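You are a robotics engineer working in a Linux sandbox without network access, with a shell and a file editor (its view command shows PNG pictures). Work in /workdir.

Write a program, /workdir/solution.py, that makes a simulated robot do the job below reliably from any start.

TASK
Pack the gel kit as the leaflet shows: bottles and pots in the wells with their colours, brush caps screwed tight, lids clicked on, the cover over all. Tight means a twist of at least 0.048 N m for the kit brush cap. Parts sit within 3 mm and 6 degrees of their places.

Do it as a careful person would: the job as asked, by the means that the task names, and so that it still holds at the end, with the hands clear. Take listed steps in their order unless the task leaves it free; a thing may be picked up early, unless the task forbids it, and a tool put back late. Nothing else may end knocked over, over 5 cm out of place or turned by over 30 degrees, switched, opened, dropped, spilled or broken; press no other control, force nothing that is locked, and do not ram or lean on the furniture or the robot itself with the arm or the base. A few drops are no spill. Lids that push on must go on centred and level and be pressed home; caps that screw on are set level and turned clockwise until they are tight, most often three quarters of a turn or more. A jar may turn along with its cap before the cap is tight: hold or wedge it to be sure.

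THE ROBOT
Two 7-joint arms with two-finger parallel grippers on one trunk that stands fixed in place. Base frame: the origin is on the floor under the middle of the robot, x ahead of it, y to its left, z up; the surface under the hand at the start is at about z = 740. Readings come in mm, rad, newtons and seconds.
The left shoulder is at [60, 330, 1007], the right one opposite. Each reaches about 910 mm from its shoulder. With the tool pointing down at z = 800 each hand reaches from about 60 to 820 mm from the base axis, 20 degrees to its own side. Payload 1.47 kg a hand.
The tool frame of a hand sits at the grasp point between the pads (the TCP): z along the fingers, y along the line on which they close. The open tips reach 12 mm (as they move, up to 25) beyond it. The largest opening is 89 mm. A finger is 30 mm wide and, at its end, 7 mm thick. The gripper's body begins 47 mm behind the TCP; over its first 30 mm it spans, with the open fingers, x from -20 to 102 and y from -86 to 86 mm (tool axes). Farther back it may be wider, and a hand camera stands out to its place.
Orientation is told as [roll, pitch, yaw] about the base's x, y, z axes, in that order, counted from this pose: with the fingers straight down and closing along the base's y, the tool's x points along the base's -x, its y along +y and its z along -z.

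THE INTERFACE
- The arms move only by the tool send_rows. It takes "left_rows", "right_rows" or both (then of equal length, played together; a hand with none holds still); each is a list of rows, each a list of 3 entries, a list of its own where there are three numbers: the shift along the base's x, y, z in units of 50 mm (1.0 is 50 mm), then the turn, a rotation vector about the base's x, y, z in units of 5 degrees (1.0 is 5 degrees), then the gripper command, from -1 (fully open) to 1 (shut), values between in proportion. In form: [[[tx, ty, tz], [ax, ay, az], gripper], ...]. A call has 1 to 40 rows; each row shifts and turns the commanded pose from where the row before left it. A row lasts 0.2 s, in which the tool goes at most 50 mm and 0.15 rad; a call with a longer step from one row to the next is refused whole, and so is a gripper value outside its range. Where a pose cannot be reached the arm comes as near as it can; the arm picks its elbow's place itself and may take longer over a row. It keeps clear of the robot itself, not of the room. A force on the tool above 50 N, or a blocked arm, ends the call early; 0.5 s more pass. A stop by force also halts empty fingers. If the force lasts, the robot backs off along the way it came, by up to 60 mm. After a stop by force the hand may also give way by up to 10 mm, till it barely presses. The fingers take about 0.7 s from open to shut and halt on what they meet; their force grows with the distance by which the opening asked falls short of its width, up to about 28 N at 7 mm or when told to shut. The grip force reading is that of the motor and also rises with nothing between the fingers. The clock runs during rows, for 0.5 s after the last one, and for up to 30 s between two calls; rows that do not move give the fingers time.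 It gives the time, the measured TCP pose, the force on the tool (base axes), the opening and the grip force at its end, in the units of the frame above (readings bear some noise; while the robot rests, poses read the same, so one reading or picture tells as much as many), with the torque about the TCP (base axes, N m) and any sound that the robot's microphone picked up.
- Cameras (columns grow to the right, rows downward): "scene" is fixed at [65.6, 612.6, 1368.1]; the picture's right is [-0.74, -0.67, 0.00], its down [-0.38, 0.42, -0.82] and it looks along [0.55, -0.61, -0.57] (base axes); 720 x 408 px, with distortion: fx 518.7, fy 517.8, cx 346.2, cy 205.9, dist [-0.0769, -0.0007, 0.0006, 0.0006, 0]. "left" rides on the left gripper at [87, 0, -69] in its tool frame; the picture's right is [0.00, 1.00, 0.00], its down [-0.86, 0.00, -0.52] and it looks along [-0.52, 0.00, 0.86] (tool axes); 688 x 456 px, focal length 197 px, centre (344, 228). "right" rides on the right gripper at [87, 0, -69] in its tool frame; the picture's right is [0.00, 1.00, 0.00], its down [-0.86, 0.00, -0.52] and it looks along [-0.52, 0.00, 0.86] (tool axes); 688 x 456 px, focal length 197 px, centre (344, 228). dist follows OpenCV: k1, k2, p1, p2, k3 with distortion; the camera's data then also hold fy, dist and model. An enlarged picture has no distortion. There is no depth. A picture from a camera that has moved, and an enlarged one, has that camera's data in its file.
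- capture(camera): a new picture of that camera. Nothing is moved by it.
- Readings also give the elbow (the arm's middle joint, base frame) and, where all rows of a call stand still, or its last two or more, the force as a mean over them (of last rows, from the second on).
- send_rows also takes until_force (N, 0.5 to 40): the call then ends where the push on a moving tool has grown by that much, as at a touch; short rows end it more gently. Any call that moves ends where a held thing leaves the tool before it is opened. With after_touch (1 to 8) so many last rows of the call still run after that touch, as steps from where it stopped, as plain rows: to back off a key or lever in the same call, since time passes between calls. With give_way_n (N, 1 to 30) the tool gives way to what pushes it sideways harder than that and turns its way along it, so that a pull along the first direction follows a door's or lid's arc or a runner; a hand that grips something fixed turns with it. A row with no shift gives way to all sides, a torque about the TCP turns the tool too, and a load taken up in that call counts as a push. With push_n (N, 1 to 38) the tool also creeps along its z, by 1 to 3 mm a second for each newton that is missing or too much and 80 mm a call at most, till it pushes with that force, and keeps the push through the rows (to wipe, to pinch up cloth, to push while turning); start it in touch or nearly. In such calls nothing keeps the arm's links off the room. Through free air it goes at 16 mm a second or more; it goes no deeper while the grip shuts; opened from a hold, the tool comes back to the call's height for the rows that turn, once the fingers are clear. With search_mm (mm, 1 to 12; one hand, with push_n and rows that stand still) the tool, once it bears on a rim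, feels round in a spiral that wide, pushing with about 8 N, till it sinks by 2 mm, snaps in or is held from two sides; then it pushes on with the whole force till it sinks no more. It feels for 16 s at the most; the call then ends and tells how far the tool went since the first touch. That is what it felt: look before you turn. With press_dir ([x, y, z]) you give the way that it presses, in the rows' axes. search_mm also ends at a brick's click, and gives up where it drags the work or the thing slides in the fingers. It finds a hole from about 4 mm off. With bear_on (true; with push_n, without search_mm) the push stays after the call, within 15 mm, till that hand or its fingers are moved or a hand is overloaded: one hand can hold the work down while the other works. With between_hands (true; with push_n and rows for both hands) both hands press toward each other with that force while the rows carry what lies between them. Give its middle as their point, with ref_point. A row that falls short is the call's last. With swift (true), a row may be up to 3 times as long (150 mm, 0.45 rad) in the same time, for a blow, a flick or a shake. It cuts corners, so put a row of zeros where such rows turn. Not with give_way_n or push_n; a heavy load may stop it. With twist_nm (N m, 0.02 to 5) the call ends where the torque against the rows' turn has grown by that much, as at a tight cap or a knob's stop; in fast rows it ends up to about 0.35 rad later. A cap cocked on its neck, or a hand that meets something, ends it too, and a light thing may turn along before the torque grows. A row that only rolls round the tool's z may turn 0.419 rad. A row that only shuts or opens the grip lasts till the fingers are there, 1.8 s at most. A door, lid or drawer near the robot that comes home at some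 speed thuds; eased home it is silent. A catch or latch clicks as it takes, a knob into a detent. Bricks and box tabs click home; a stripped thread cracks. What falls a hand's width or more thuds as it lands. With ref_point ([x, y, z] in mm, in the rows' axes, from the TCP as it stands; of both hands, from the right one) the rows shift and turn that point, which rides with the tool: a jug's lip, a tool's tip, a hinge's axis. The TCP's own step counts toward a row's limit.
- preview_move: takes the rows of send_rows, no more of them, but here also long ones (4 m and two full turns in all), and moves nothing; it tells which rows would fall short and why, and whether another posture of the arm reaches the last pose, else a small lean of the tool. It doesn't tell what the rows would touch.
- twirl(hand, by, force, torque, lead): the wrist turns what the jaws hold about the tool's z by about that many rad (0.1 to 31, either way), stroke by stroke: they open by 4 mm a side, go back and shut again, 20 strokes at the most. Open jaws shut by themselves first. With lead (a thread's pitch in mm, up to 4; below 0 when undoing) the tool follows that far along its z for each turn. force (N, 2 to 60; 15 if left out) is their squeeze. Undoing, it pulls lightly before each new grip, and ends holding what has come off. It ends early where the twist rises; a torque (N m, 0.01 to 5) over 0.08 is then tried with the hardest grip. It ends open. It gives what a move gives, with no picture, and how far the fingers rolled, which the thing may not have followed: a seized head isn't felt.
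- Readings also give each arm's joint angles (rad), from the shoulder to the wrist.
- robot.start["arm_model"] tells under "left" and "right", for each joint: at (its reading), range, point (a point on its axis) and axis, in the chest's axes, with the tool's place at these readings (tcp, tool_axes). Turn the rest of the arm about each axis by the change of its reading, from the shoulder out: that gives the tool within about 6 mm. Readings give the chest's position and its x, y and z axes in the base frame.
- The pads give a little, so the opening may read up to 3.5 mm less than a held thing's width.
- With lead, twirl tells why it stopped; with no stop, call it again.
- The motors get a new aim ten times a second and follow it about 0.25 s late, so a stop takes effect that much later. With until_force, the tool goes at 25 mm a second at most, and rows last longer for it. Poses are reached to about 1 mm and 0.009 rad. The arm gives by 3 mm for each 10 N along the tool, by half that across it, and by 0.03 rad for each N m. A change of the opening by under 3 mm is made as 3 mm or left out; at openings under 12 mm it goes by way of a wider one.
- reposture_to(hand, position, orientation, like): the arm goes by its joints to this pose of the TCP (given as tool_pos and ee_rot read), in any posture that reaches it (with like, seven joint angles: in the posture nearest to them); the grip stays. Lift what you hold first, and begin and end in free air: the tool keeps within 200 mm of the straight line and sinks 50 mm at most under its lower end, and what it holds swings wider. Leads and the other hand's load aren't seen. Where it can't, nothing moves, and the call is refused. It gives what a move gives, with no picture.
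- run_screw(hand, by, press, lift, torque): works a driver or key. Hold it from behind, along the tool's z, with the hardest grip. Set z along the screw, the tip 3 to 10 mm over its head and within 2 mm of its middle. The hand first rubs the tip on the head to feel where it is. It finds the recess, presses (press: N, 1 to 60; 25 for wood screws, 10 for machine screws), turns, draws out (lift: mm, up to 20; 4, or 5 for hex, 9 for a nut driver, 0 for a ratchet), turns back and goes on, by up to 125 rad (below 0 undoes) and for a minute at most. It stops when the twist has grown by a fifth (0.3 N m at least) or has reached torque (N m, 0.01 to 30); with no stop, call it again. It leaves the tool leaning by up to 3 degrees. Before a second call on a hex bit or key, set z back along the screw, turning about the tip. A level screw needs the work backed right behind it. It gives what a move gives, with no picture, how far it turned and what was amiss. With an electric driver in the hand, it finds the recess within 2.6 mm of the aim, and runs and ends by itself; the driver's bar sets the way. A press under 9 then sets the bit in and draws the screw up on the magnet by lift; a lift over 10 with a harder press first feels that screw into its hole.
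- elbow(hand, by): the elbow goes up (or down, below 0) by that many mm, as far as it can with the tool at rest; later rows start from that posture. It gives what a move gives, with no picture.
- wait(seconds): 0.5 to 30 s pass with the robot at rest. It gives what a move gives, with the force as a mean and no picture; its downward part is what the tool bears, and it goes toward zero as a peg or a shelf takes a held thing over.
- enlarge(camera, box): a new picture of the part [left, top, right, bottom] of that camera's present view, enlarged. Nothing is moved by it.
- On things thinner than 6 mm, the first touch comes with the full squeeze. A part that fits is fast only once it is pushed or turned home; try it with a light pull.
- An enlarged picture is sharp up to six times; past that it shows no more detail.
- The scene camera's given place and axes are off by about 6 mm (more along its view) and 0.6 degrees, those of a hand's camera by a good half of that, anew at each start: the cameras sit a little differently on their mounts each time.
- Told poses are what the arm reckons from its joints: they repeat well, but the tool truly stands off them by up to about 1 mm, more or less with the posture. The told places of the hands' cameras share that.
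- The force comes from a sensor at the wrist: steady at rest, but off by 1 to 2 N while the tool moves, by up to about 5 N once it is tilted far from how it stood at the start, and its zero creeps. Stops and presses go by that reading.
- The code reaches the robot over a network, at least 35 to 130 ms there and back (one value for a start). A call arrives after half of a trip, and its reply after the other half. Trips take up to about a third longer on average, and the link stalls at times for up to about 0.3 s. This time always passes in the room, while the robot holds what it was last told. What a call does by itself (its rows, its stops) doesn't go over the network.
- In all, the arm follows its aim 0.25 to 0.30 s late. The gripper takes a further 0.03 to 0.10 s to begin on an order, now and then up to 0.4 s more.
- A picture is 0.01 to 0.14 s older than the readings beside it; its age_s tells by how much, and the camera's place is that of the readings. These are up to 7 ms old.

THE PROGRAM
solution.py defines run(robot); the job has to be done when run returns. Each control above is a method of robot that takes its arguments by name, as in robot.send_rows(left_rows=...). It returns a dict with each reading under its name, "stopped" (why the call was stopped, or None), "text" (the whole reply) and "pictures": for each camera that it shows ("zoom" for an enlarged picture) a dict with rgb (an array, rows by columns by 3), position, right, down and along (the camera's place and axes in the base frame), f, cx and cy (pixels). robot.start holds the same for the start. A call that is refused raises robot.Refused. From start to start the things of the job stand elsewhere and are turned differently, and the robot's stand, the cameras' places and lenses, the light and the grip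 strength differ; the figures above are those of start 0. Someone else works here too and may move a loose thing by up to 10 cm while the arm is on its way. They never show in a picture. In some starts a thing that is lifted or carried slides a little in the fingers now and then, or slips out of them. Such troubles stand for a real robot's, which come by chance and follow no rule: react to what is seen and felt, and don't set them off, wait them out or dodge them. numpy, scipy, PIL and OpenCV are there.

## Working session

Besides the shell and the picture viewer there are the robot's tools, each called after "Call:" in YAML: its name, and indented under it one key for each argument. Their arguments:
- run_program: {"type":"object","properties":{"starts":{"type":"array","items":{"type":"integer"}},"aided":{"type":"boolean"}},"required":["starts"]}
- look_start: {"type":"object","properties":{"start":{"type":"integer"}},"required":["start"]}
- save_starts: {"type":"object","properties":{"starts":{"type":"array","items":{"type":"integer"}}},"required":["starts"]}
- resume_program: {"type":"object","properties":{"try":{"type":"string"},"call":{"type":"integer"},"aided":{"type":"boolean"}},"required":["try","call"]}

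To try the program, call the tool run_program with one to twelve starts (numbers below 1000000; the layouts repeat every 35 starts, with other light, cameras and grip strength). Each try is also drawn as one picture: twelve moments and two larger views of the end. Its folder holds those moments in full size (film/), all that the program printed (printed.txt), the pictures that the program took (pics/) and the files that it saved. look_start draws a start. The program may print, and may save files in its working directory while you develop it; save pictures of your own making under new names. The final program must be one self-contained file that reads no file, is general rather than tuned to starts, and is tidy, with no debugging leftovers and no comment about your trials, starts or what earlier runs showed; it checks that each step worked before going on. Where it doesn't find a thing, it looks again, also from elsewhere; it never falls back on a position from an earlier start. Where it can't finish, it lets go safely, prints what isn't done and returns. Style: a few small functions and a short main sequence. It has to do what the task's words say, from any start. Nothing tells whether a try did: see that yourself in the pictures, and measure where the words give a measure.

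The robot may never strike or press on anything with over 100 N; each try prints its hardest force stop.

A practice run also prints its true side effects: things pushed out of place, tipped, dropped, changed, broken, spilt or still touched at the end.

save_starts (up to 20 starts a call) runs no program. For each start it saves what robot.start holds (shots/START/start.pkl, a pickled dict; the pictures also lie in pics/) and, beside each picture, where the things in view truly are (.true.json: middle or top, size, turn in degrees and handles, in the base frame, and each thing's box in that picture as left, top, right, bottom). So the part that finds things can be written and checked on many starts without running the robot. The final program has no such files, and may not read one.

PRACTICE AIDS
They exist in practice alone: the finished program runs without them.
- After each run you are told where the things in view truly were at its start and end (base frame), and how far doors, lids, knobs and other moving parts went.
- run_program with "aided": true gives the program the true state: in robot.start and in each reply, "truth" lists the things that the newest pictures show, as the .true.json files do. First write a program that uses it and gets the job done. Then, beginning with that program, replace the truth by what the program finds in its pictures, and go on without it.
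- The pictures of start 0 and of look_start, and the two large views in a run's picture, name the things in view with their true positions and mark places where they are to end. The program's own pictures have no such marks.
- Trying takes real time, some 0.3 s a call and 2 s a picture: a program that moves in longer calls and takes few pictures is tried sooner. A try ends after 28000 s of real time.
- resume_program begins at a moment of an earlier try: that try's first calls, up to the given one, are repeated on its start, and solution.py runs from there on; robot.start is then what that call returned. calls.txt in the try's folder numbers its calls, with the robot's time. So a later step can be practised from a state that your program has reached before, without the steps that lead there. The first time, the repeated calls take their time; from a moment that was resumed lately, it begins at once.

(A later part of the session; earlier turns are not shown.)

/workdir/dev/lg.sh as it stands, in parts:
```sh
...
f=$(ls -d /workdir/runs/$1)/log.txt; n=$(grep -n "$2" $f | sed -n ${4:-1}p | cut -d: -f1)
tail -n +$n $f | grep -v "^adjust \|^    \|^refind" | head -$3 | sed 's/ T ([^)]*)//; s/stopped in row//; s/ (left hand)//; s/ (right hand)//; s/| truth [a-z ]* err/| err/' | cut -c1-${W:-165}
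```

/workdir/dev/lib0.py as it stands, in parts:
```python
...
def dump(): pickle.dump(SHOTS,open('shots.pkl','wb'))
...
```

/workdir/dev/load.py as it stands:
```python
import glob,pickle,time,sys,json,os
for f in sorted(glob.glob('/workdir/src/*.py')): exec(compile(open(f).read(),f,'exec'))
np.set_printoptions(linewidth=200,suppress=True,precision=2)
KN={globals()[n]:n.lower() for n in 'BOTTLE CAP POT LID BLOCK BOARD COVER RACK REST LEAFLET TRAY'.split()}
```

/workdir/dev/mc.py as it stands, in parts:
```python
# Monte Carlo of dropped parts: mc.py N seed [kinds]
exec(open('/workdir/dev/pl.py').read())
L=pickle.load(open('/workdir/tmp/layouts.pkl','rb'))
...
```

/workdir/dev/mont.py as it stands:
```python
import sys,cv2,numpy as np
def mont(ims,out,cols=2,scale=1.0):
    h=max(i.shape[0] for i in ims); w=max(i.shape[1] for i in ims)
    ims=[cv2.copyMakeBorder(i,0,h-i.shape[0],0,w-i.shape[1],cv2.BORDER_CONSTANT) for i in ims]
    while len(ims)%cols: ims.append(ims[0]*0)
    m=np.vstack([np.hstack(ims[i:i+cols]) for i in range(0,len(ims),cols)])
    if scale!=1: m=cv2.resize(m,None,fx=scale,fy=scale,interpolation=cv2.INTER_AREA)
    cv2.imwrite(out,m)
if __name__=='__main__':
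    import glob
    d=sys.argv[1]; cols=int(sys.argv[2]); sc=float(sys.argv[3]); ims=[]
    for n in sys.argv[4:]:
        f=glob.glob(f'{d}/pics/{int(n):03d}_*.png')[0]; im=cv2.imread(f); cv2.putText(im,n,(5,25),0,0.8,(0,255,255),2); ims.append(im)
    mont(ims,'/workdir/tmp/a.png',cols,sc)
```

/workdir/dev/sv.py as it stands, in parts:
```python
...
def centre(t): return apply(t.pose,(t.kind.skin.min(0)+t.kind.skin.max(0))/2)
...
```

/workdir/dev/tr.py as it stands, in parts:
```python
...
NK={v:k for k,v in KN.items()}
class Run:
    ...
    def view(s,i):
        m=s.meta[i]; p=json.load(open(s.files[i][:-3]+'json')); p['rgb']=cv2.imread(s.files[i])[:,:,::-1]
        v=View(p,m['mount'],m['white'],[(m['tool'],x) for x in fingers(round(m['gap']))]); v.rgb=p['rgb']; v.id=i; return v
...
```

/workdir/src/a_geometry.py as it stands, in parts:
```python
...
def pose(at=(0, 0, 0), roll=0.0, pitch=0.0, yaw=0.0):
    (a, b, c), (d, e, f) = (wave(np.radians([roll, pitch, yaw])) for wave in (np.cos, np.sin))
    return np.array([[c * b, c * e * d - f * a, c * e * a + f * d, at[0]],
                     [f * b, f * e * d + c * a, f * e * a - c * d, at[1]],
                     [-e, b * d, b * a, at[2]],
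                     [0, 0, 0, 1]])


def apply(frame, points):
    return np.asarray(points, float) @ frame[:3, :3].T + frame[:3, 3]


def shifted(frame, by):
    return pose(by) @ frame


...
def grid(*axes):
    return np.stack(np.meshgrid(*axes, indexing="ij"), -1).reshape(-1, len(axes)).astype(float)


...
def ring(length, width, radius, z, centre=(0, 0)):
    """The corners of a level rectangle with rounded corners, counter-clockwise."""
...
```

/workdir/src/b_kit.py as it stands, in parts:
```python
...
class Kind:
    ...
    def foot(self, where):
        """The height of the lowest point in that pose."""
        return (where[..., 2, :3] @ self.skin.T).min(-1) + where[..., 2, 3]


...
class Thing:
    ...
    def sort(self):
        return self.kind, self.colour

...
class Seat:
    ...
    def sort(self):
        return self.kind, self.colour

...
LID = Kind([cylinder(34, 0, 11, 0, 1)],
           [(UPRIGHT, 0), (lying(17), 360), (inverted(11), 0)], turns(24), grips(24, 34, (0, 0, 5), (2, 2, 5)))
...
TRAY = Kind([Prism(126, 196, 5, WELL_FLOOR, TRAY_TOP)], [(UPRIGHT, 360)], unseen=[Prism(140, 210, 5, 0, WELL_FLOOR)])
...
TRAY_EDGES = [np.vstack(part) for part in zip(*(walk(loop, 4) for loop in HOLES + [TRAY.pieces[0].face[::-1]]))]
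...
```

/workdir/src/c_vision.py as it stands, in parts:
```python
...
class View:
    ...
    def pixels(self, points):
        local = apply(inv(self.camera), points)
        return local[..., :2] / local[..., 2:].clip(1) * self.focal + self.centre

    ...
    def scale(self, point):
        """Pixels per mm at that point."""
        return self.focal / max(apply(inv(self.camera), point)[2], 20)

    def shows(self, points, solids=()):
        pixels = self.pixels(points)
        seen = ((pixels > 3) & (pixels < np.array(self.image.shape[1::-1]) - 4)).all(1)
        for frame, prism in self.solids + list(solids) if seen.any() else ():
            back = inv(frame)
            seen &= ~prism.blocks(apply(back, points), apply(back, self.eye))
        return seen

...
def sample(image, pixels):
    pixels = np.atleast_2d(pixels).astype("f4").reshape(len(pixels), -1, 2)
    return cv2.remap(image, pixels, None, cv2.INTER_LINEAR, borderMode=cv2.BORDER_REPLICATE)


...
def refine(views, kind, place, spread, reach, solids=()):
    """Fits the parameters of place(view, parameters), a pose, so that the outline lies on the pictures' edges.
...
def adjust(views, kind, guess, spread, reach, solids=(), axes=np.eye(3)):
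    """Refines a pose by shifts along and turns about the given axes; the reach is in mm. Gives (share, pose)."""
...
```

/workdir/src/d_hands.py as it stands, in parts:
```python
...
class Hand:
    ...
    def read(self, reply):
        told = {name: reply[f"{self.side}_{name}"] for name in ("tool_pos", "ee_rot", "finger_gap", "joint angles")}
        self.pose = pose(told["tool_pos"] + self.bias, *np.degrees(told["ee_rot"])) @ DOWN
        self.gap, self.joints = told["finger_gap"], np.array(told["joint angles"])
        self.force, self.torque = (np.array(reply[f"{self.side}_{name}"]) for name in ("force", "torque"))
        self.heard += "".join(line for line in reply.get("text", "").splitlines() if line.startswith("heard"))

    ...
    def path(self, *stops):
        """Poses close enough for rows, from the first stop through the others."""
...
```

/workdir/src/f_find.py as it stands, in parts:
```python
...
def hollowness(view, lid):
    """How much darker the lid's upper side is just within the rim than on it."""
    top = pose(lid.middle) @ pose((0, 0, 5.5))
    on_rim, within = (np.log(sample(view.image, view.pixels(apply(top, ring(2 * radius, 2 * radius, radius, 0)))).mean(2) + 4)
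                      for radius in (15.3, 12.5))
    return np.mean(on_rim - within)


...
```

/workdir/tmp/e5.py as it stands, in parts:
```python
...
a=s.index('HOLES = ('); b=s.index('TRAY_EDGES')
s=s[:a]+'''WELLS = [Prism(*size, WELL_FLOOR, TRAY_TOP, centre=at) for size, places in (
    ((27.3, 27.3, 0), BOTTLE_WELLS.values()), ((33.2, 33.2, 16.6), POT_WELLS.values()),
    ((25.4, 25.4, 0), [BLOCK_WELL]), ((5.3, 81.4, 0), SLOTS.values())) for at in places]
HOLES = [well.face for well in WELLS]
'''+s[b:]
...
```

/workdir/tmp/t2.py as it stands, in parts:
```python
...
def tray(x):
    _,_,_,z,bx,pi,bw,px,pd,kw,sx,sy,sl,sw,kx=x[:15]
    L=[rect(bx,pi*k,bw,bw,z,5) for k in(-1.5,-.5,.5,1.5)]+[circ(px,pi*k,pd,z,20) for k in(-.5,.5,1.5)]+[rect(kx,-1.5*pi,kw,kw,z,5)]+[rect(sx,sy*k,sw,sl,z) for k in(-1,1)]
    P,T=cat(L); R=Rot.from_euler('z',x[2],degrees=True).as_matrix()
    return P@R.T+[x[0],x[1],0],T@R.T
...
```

View /workdir/tmp/a.png

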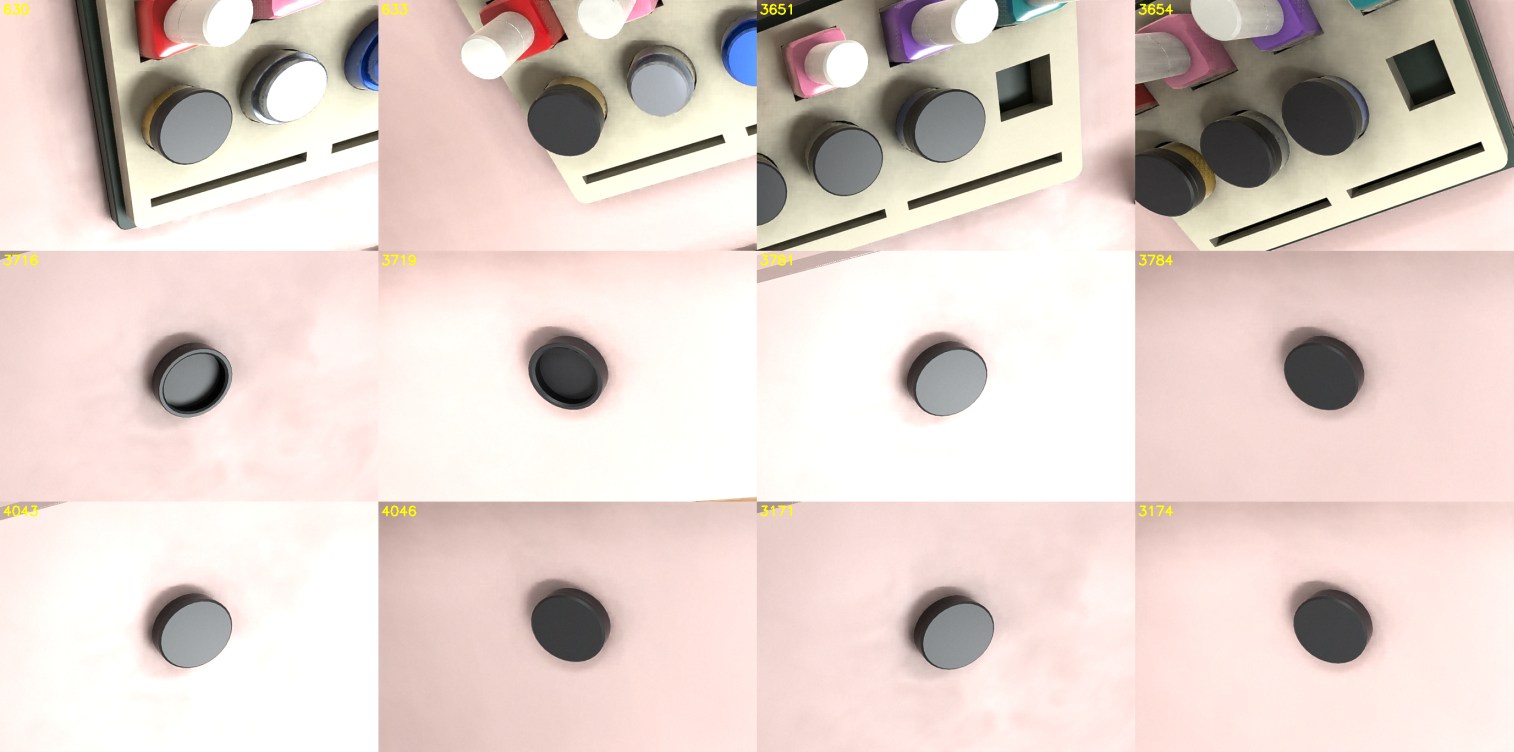

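```bash
cd /workdir; cat dev/tr.py | head -40; cat > tmp/h1.py <<'E'
exec(open('/workdir/dev/pl.py').read())
rows=[]
for d in sorted(glob.glob('/workdir/runs/02[3-9]*')):
    n=os.path.basename(d)
    try: r=Run(n)
    except Exception: continue
    for e in r.events:
        if e.get('inspect') and e['kind']=='lid' and e['score']>0.12 and abs(e['pose'][2,2])>0.8:
            lid=Thing(LID,'black',e['pose']); vs=[r.view(j) for j in e['views']]; top=pose(lid.middle)@pose((0,0,5.5))
            def lg(v,rad): return np.log(sample(v.image,v.pixels(apply(top,ring(2*rad,2*rad,rad,0)))).mean(2)+4)[:,0]
            old=np.mean([hollowness(v,lid) for v in vs])
            f1=[np.ptp(np.percentile(np.r_[lg(v,6.1),lg(v,9),lg(v,12)],[10,90])) for v in vs]
            f2=[np.median(abs(lg(v,15)-lg(v,12))) for v in vs]
            crops=[cv2.resize(cv2.getRectSubPix(v.image,(int(50*v.scale(lid.middle)),)*2,tuple(map(float,v.pixels(lid.middle)))) if False else sample(v.image,v.pixels(apply(top,grid(np.linspace(-22,22,60),np.linspace(-22,22,60),[0]))).reshape(60,60,2)),(60,60)) for v in vs]
            rows.append((np.mean(f1),np.mean(f2),old,n,e['views'][0],np.hstack(crops)))
pickle.dump(rows,open('/workdir/tmp/lids.pkl','wb')); rows.sort(key=lambda r:r[0]); T=[]
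for f1,f2,old,n,i,c in rows:
    t=np.vstack([(255*(c/255)**0.6).astype('u1')[...,::-1],np.zeros((14,120,3),'u1')]).copy(); cv2.putText(t,'%.2f %.2f %.2f'%(f1,f2,old),(1,71),0,0.38,(0,255,255),1); T.append(t)
while len(T)%15: T.append(T[0]*0)
cv2.imwrite('/workdir/tmp/a.png',np.vstack([np.hstack(T[i:i+15]) for i in range(0,len(T),15)])); print(len(rows))
E
python tmp/h1.py
```

```text
exec(open('/workdir/dev/load.py').read())
sys.path.insert(0,'/workdir/dev')
from mont import mont
NK={v:k for k,v in KN.items()}
class Run:
    def __init__(s,name):
        s.d=sorted(glob.glob('/workdir/runs/'+name))[-1]; t=pickle.load(open(s.d+'/trace.pkl','rb')); s.meta,s.events=t['views'],t['events']
        s.files=dict(zip(sorted(s.meta),sorted(glob.glob(s.d+'/pics/*_zoom.png'),key=lambda f:int(os.path.basename(f).split('_')[0]))[-len(s.meta):]))
    def view(s,i):
        m=s.meta[i]; p=json.load(open(s.files[i][:-3]+'json')); p['rgb']=cv2.imread(s.files[i])[:,:,::-1]
        v=View(p,m['mount'],m['white'],[(m['tool'],x) for x in fingers(round(m['gap']))]); v.rgb=p['rgb']; v.id=i; return v
    def things(s,i): return [Thing(NK[k],c,T,seat) for k,c,T,seat in s.meta[i]['things']]
def draw(im,v,kind,T,col=(0,255,0),solids=()):
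    P,_=outline(v,kind,T); W=apply(T,P); seen=v.shows(W,solids)
    for p,s in zip(v.pixels(W),seen): cv2.circle(im,tuple(np.rint(p*16).astype(int).clip(-99999,99999)),20 if s else 10,col if s else (0,0,255),-1,cv2.LINE_AA,4)
def canvas(v,gain=1.5):
    im=np.clip(v.rgb[:,:,::-1]*gain,0,255).astype('u1').copy(); cv2.putText(im,str(v.id),(5,25),0,0.8,(0,255,255),2); return im
if sys.argv[0].endswith('tr.py'):
    r=Run(sys.argv[1]); ims=[]
    for i in map(int,sys.argv[4:]):
        v=r.view(i); im=canvas(v); last={}
        for e in r.events:
            if i in e['views']:
                if e['tag']=='identify':
                    for k,c,T,_ in e['things']: draw(im,v,NK[k],T)
                elif e['views'][-1]==i and (e['kind'] not in last or e['tag']=='settle' or e['score']>last[e['kind']]['score']+.1): last[e['kind']]=e
        for e in last.values(): draw(im,v,NK[e['kind']],e['pose'])
        ims.append(im)
    mont(ims,'/workdir/tmp/a.png',int(sys.argv[2]),float(sys.argv[3]))
140
```

View /workdir/tmp/a.png

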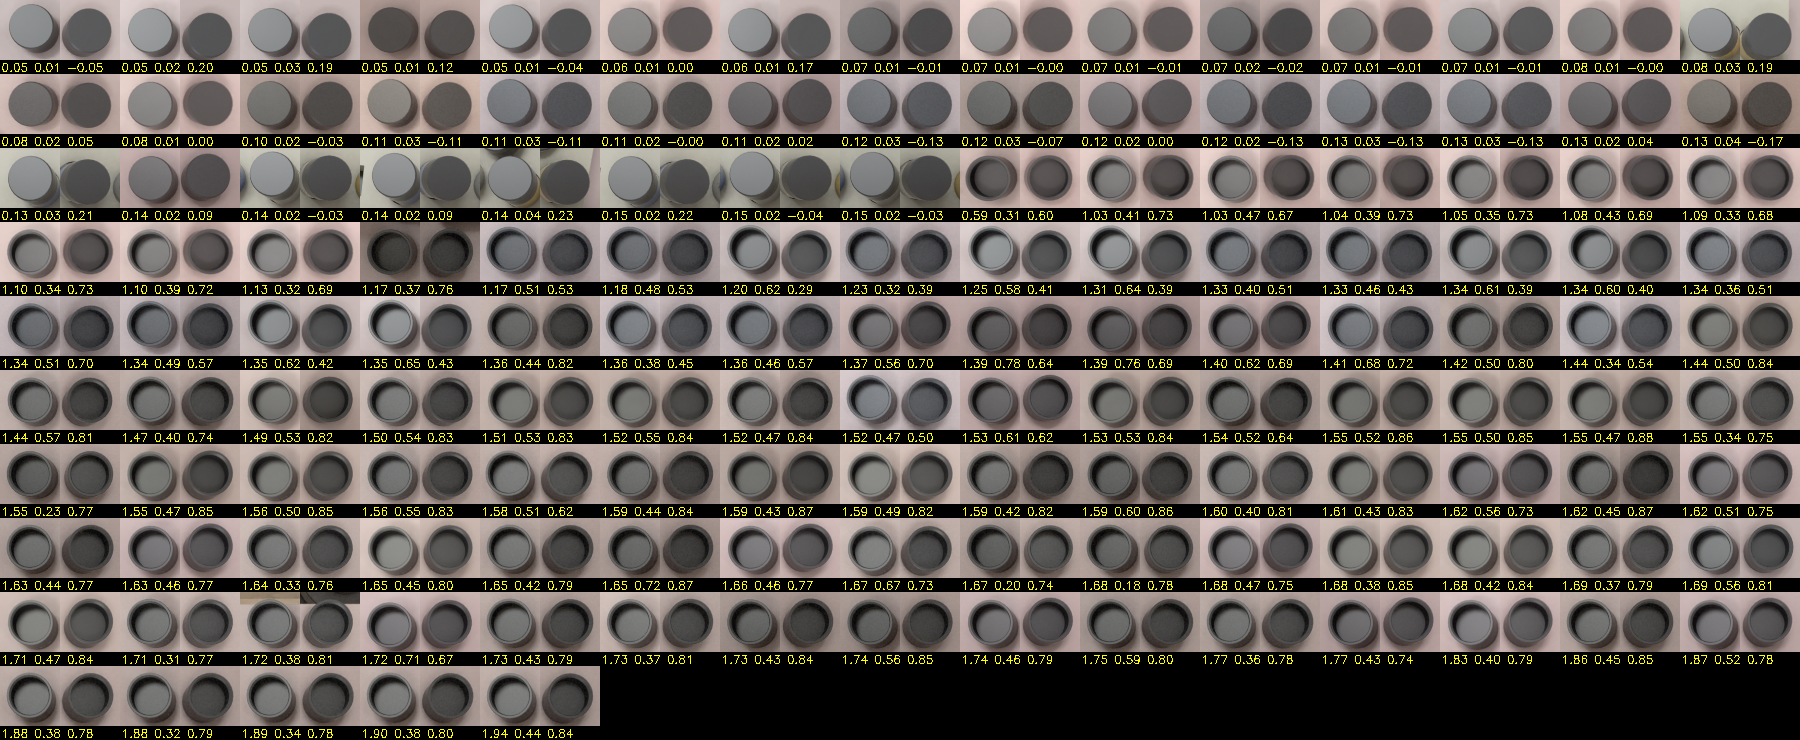

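```bash
cd /workdir; grep -h "^calibrate\|^spot_tray" runs/029_*/log.txt | cut -c1-150; grep -n -B12 "^!! check_tray" runs/029_start22/log.txt | sed 's/ T ([^)]*)//; s/| truth [a-z ]* err/| err/' | cut -c1-170; for s in 18 19 20 21 22 23; do grep "^adjust tray" runs/029_start$s/log.txt | awk '{printf "%s ", $3}' | cut -c1-330; echo; done
```

```text
spot_tray 0.79 (531.0 97.0 740.0) y0.0 t0.0
calibrate left (-2.3 2.2 5.3) (0.17 0.13 0.08) white (0.10 -0.15) tray (529.4 99.7 740.0) y0.0 t0.0
spot_tray 0.77 (531.0 100.0 740.0) y0.0 t0.0
calibrate right (-0.0 -0.2 0.0) (-0.30 -0.34 0.50) white (0.11 -0.18) tray (530.4 99.6 740.0) y-0.6 t0.0
spot_tray 0.76 (579.0 -2.0 740.0) y0.0 t0.0
calibrate left (0.2 -0.1 -4.5) (-0.05 -0.28 0.20) white (0.06 -0.15) tray (580.5 0.7 740.0) y-0.2 t0.0
spot_tray 0.81 (579.0 -2.0 740.0) y0.0 t0.0
calibrate right (-1.2 -0.7 -0.4) (0.09 0.02 0.60) white (0.12 -0.18) tray (580.0 -0.4 740.0) y-0.5 t0.0
spot_tray 0.82 (627.0 100.0 740.0) y0.0 t0.0
calibrate left (-1.7 -2.6 2.0) (0.06 -0.27 0.07) white (0.07 -0.17) tray (631.1 100.9 740.0) y0.1 t0.0
spot_tray 0.80 (636.0 100.0 740.0) y0.0 t0.0
calibrate right (-1.8 1.8 1.9) (-0.22 -0.31 -0.19) white (0.13 -0.21) tray (631.3 100.6 740.0) y0.3 t0.0
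spot_tray 0.82 (582.0 -53.0 740.0) y0.0 t0.0
calibrate left (-0.5 3.3 5.7) (0.06 -0.02 0.29) white (0.09 -0.20) tray (579.9 -50.0 740.0) y-0.4 t0.0
spot_tray 0.79 (579.0 -47.0 740.0) y0.0 t0.0
calibrate right (1.4 2.5 -1.4) (-0.11 0.23 0.13) white (0.11 -0.22) tray (579.5 -50.6 740.0) y-0.2 t0.0
spot_tray 0.80 (582.0 55.0 740.0) y0.0 t0.0
calibrate left (4.0 0.4 -0.3) (0.16 0.54 -0.99) white (0.04 -0.13) tray (580.7 49.8 740.0) y0.9 t0.0
spot_tray 0.75 (582.0 46.0 740.0) y0.0 t0.0
calibrate right (-2.0 1.5 -3.8) (0.08 -0.65 0.89) white (0.04 -0.13) tray (578.6 50.1 740.0) y-1.0 t0.0
spot_tray 0.71 (675.0 55.0 740.0) y0.0 t0.0
calibrate left (2.8 -4.0 -10.3) (-0.02 -0.25 1.09) white (0.02 -0.12) tray (680.6 49.2 740.0) y-1.0 t0.0
spot_tray 0.74 (684.0 46.0 740.0) y0.0 t0.0
calibrate right (-4.3 -1.4 -1.9) (-0.41 0.06 -0.06) white (0.06 -0.15) tray (680.8 49.1 740.0) y0.2 t0.0
360-  #235 t326 r 1 (613.1 99.6 814.8) (-0.3 60.7 -105.1) F (0.2 -0.3 4.4) gap 16.8 q (14 -2 -88)
361-  #236 t327 r 1 (613.2 99.6 814.8) (-0.3 60.8 -105.1) F (-0.4 -0.9 5.8) gap 16.8 q (14 -2 -88)
362-sink gap -1.3 calls 21
363-  #237 t328 r 1 (613.1 99.4 814.6) (-0.4 60.9 -105.1) F (0.4 0.4 0.3) gap 26.0 q (14 -2 -89)
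364-  #238 t329 r 2 (612.4 99.2 866.1) (0.4 60.2 -104.4) F (0.3 0.3 0.0) gap 26.0 q (16 1 -83)
365-screw 
366-  #239 t335 r 26 (300.9 -450.6 1019.5) (0.0 20.2 179.5) F (1.0 0.4 0.3) gap 26.0 q (-40 81 11)
367-  #240 t340 r reposture_to (300.0 -449.5 1020.4) (-0.1 20.1 179.9) F (0.8 0.3 0.5) gap 26.0 q (2 65 -29)
368-  #242 t345 l 19 (616.0 123.8 862.9) (0.1 -0.2 -140.3) F (-0.1 -0.3 0.3) gap 35.2 q (-2 56 61)
369-  #243 t346 l 1 (616.0 123.8 863.0) (0.1 -0.2 -140.3) F (0.0 -0.3 0.4) gap 29.2 q (-2 56 61)
370-  #244 view l (616.62 124.35 863.31) (0.1 -0.3 219.7) bend 0.83 slack 121
371-adjust tray 0.26 moved (-0.05 -2.12 -0.11) (0.0 0.0 0.7)
372:!! check_tray: the tray is not where it was seen
--
465-confirm white cap (567.2 -304.6 748.6) y55.0 t90.0 | err (-2.3 -0.9 -0.3) yaw 146.0 tilt 90
466-  #321 t474 r 1 (581.7 -285.7 826.0) (0.1 -20.1 -124.9) F (0.1 0.3 0.4) gap 29.2 q (-23 68 -32)
467-  #322 t477 r 14 u (581.5 -286.1 771.8) (0.1 -20.1 -124.9) F (0.3 0.3 0.4) gap 29.2 q (-25 62 -29)
468-  #323 t478 r 1 (581.5 -286.1 771.8) (0.1 -20.1 -124.9) F (0.2 0.2 0.4) gap 16.8 q (-25 62 -29)
469-  #324 t479 r 2 (581.0 -285.5 826.6) (0.0 -20.1 -124.8) F (0.1 0.3 -0.1) gap 16.8 q (-23 68 -32)
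470-put 
471-  #326 t484 r 21 (599.3 74.2 859.2) (-0.5 70.3 -179.4) F (-0.1 0.3 0.4) gap 16.8 q (-14 -9 96)
472-  #327 view r (598.62 74.17 859.54) (-0.4 70.1 180.7) bend 0.67 slack 198
473-adjust cap 0.79 moved (0.07 -0.08 0.01) (0.1 -0.1 0.0)
474-adjust cap 0.79 moved (0.07 -0.08 0.01) (0.1 -0.1 0.0)
475-check_hold (-13.82 0.08 29.96) at (622.1 74.6 836.4) y1.0 t0.3 | err (-1.0 -0.4 -2.1) yaw 164.0 tilt 1
476-adjust tray 0.21 moved (-0.85 0.32 -0.00) (0.0 0.0 -0.0)
477:!! check_tray: the tray is not where it was seen
0.93 0.96 0.97 0.98 0.98 0.99 0.99 0.99 0.96 0.93 0.94 0.94 0.97 0.97 0.79 0.81 0.95 0.94 0.93 0.97 1.00 0.92 0.89 0.82 0.90 0.85 0.97 0.82 0.87 0.92 0.93 0.92 0.80 0.88 0.78 0.77 0.93 0.95 0.89 0.96 0.98 0.98 0.89 0.87 0.88 0.95 0.90 

1.00 1.00 0.97 0.93 1.00 0.99 0.98 0.99 0.98 0.92 0.96 0.95 0.95 0.92 0.96 0.78 0.80 0.94 0.92 0.95 0.96 0.97 0.93 0.91 0.94 0.90 0.90 0.82 0.81 0.89 0.88 0.94 0.90 0.85 0.88 0.90 0.92 0.95 0.96 0.91 0.93 0.98 0.98 0.82 0.83 0.90 0.65 0.67 0.68 

1.00 1.00 0.96 0.95 0.98 0.95 0.99 0.94 0.75 0.91 0.82 0.94 0.94 0.90 0.95 0.93 0.93 0.95 0.96 0.98 0.95 0.98 0.96 0.97 0.96 0.97 0.96 0.98 0.97 0.95 0.97 0.97 0.98 0.96 0.98 0.97 0.98 0.96 0.97 0.96 0.97 0.96 0.96 0.98 0.98 0.97 0.97 0.96 0.98 0.96 0.97 

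1.00 0.99 0.99 0.97 0.96 0.95 0.93 0.90 0.84 0.56 0.67 0.95 0.90 0.77 0.93 0.97 0.95 0.95 0.89 0.90 0.97 0.92 0.86 0.90 0.87 0.93 0.89 0.91 0.92 0.88 0.95 0.92 0.91 0.85 0.88 0.89 0.83 0.98 0.99 0.97 0.94 0.95 0.90 0.94 0.89 

0.97 0.96 0.93 0.95 0.96 0.98 0.98 0.95 0.96 0.80 0.76 0.26 0.73 0.21 0.60 0.74 0.82 0.94 0.96 0.92 0.97 0.79 0.83 0.87 0.95 0.87 0.87 0.89 0.88 0.86 0.95 0.81 1.00 0.90 0.90 0.90 0.92 0.85 0.93 0.94 0.95 0.70 0.78 0.75 0.74 0.97 0.98 0.89 0.89 0.89 0.72 0.83 0.76 

0.93 0.95 0.98 0.94 0.96 0.95 0.90 0.98 0.85 0.94 0.97 0.95 0.99 0.95 0.92 0.97 0.99 0.92 0.98 0.84 0.98 0.97 0.93 0.94 0.92 0.80 0.90 0.83 0.70 0.94 0.89 0.94 0.82 0.90 0.85 0.07 0.96 0.94 0.94 0.18 0.90 0.84 0.88 0.86 0.90 0.88 0.90 0.90 0.88 0.88 0.87 0.88 0.92 0.94 0.94 0.91 0.95 0.95 0.95 0.91 0.92 0.95 
```

```bash
cd /workdir; cat dev/load.py | head -30; cat > tmp/c1.py <<'E'
exec(open('/workdir/dev/pl.py').read())
def err(values): return pose(values[4:7], *values[7:10]) @ np.diag([1, 1, 1 + values[10] / 100, 1])
def calib(views,tray,sp,pv,ids=None):
    def place(view,values):
        k=11+3*views.index(view)
        return view.told@inv(shifted(view.told,values[k:k+3] if pv else (0,0,0))@err(values))@tray@pose(values[:3],yaw=values[3])
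    v,share=refine(views,TRAY,place,(15,15,.5,3)+sp+(pv,)*(3*len(views) if pv else 0),30)
    return err(v),v,share
S={'cur':((5,5,5,.7,.7,.7,.5),0,0),'tight':((3,3,5,.25,.25,.25,.5),0,0),'pv.5':((3,3,5,.3,.3,.3,.5),.5,0),'pv.5+sw':((3,3,5,.3,.3,.3,.5),.5,1),'pv1+sw':((3,3,5,.3,.3,.3,1),1,1)}
E={k:[] for k in S}; Y={k:[] for k in S}
for name in sys.argv[1:]:
    r=Run(name); ids=sorted(r.meta); first_id=[e for e in r.events if e['tag']=='identify'][0]; sw=first_id['views']; tray=first_id['things'][0][2]; tray=pose(tray[:3,3])
    for side in('left','right'):
        cal=[i for i in ids if i<min(sw) and r.meta[i]['side']==side][-3:]; mounts={}
        def raw(i,m=np.eye(4)):
            old=r.meta[i]['mount']; r.meta[i]['mount']=m; v=r.view(i); r.meta[i]['mount']=old; return v
        vs=[raw(i) for i in cal]; extra=[raw(i) for i in sw if r.meta[i]['side']==side]; extra=[v for v in extra if v.shows(apply(tray,TRAY_EDGES[0])).mean()>.8]
        line=''
        for k,(sp,pv,use) in S.items():
            mounts[k],v,sh=calib(vs+extra*use,tray,sp,pv); Y[k].append(v[3]); line+=' | %s %s y%.1f f%.1f'%(k,v[4:7].round(0),v[3],v[10])
        print(name,side,len(extra),line,flush=True)
        ev=[e for e in r.events if e['tag']=='settle' and len(e['views'])==1 and r.meta[e['views'][0]]['side']==side and e['kind'] in('bottle','cap','pot','block','lid') and e['score']>.15 and e['pose'][2,3]<770 and abs(NK[e['kind']].foot(e['pose'])-740)<1][:14]
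        for e in ev:
            i=e['views'][0]; T=r.meta[i]['truth'] or []
            if not T: continue
            t=Thing(NK[e['kind']],'white',e['pose']); tr=min(T,key=lambda x:norm(centre(t)-x['centre']))
            if norm(centre(t)-tr['centre'])>6: continue
            for k in S:
                t.pose=adjust([raw(i,mounts[k])],t.kind,e['pose'],(3,3,0,0,0,8),3)[1]; E[k].append((e['kind']=='cap',norm((centre(t)-tr['centre'])[:2])))
for k in S:
    a=np.array(E[k]); print(k,'n',len(a),'rms %.2f p95 %.2f max %.2f'%(np.sqrt((a[:,1]**2).mean()),np.percentile(a[:,1],95),a[:,1].max()),'caps %.2f'%np.sqrt((a[a[:,0]==1,1]**2).mean()),'yaw rms %.2f'%np.sqrt(np.mean(np.square(Y[k]))))
E
(timeout 560 python tmp/c1.py 029_start18 029_start19 029_start20 022_start3 > tmp/m1.txt 2>&1 & timeout 560 python tmp/c1.py 029_start21 029_start22 029_start23 022_start11 > tmp/m2.txt 2>&1; wait); cat tmp/m1.txt tmp/m2.txt
```

```text
import glob,pickle,time,sys,json,os
for f in sorted(glob.glob('/workdir/src/*.py')): exec(compile(open(f).read(),f,'exec'))
np.set_printoptions(linewidth=200,suppress=True,precision=2)
KN={globals()[n]:n.lower() for n in 'BOTTLE CAP POT LID BLOCK BOARD COVER RACK REST LEAFLET TRAY'.split()}
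029_start18 left 1  | cur [-2.  2.  5.] y0.0 f0.1 | tight [-2.  2.  5.] y0.0 f0.1 | pv.5 [-2.  2.  6.] y0.0 f0.1 | pv.5+sw [-2.  2.  6.] y0.0 f0.1 | pv1+sw [-2.  2.  5.] y0.0 f0.2
Traceback (most recent call last):
  File "/workdir/tmp/c1.py", line 26, in <module>
    t=Thing(NK[e['kind']],'white',e['pose']); tr=min(T,key=lambda x:norm(centre(t)-x['centre']))
                                                 ~~~^^^^^^^^^^^^^^^^^^^^^^^^^^^^^^^^^^^^^^^^^^^^
  File "/workdir/tmp/c1.py", line 26, in <lambda>
    t=Thing(NK[e['kind']],'white',e['pose']); tr=min(T,key=lambda x:norm(centre(t)-x['centre']))
                                                                         ^^^^^^
NameError: name 'centre' is not defined
029_start21 left 1  | cur [-0.  3.  6.] y-0.4 f0.1 | tight [-0.  3.  6.] y-0.2 f0.1 | pv.5 [-1.  3.  5.] y-0.1 f0.1 | pv.5+sw [-0.  3.  5.] y-0.0 f0.1 | pv1+sw [-1.  3.  5.] y-0.1 f0.2
Traceback (most recent call last):
  File "/workdir/tmp/c1.py", line 26, in <module>
    t=Thing(NK[e['kind']],'white',e['pose']); tr=min(T,key=lambda x:norm(centre(t)-x['centre']))
                                                 ~~~^^^^^^^^^^^^^^^^^^^^^^^^^^^^^^^^^^^^^^^^^^^^
  File "/workdir/tmp/c1.py", line 26, in <lambda>
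    t=Thing(NK[e['kind']],'white',e['pose']); tr=min(T,key=lambda x:norm(centre(t)-x['centre']))
                                                                         ^^^^^^
NameError: name 'centre' is not defined
```

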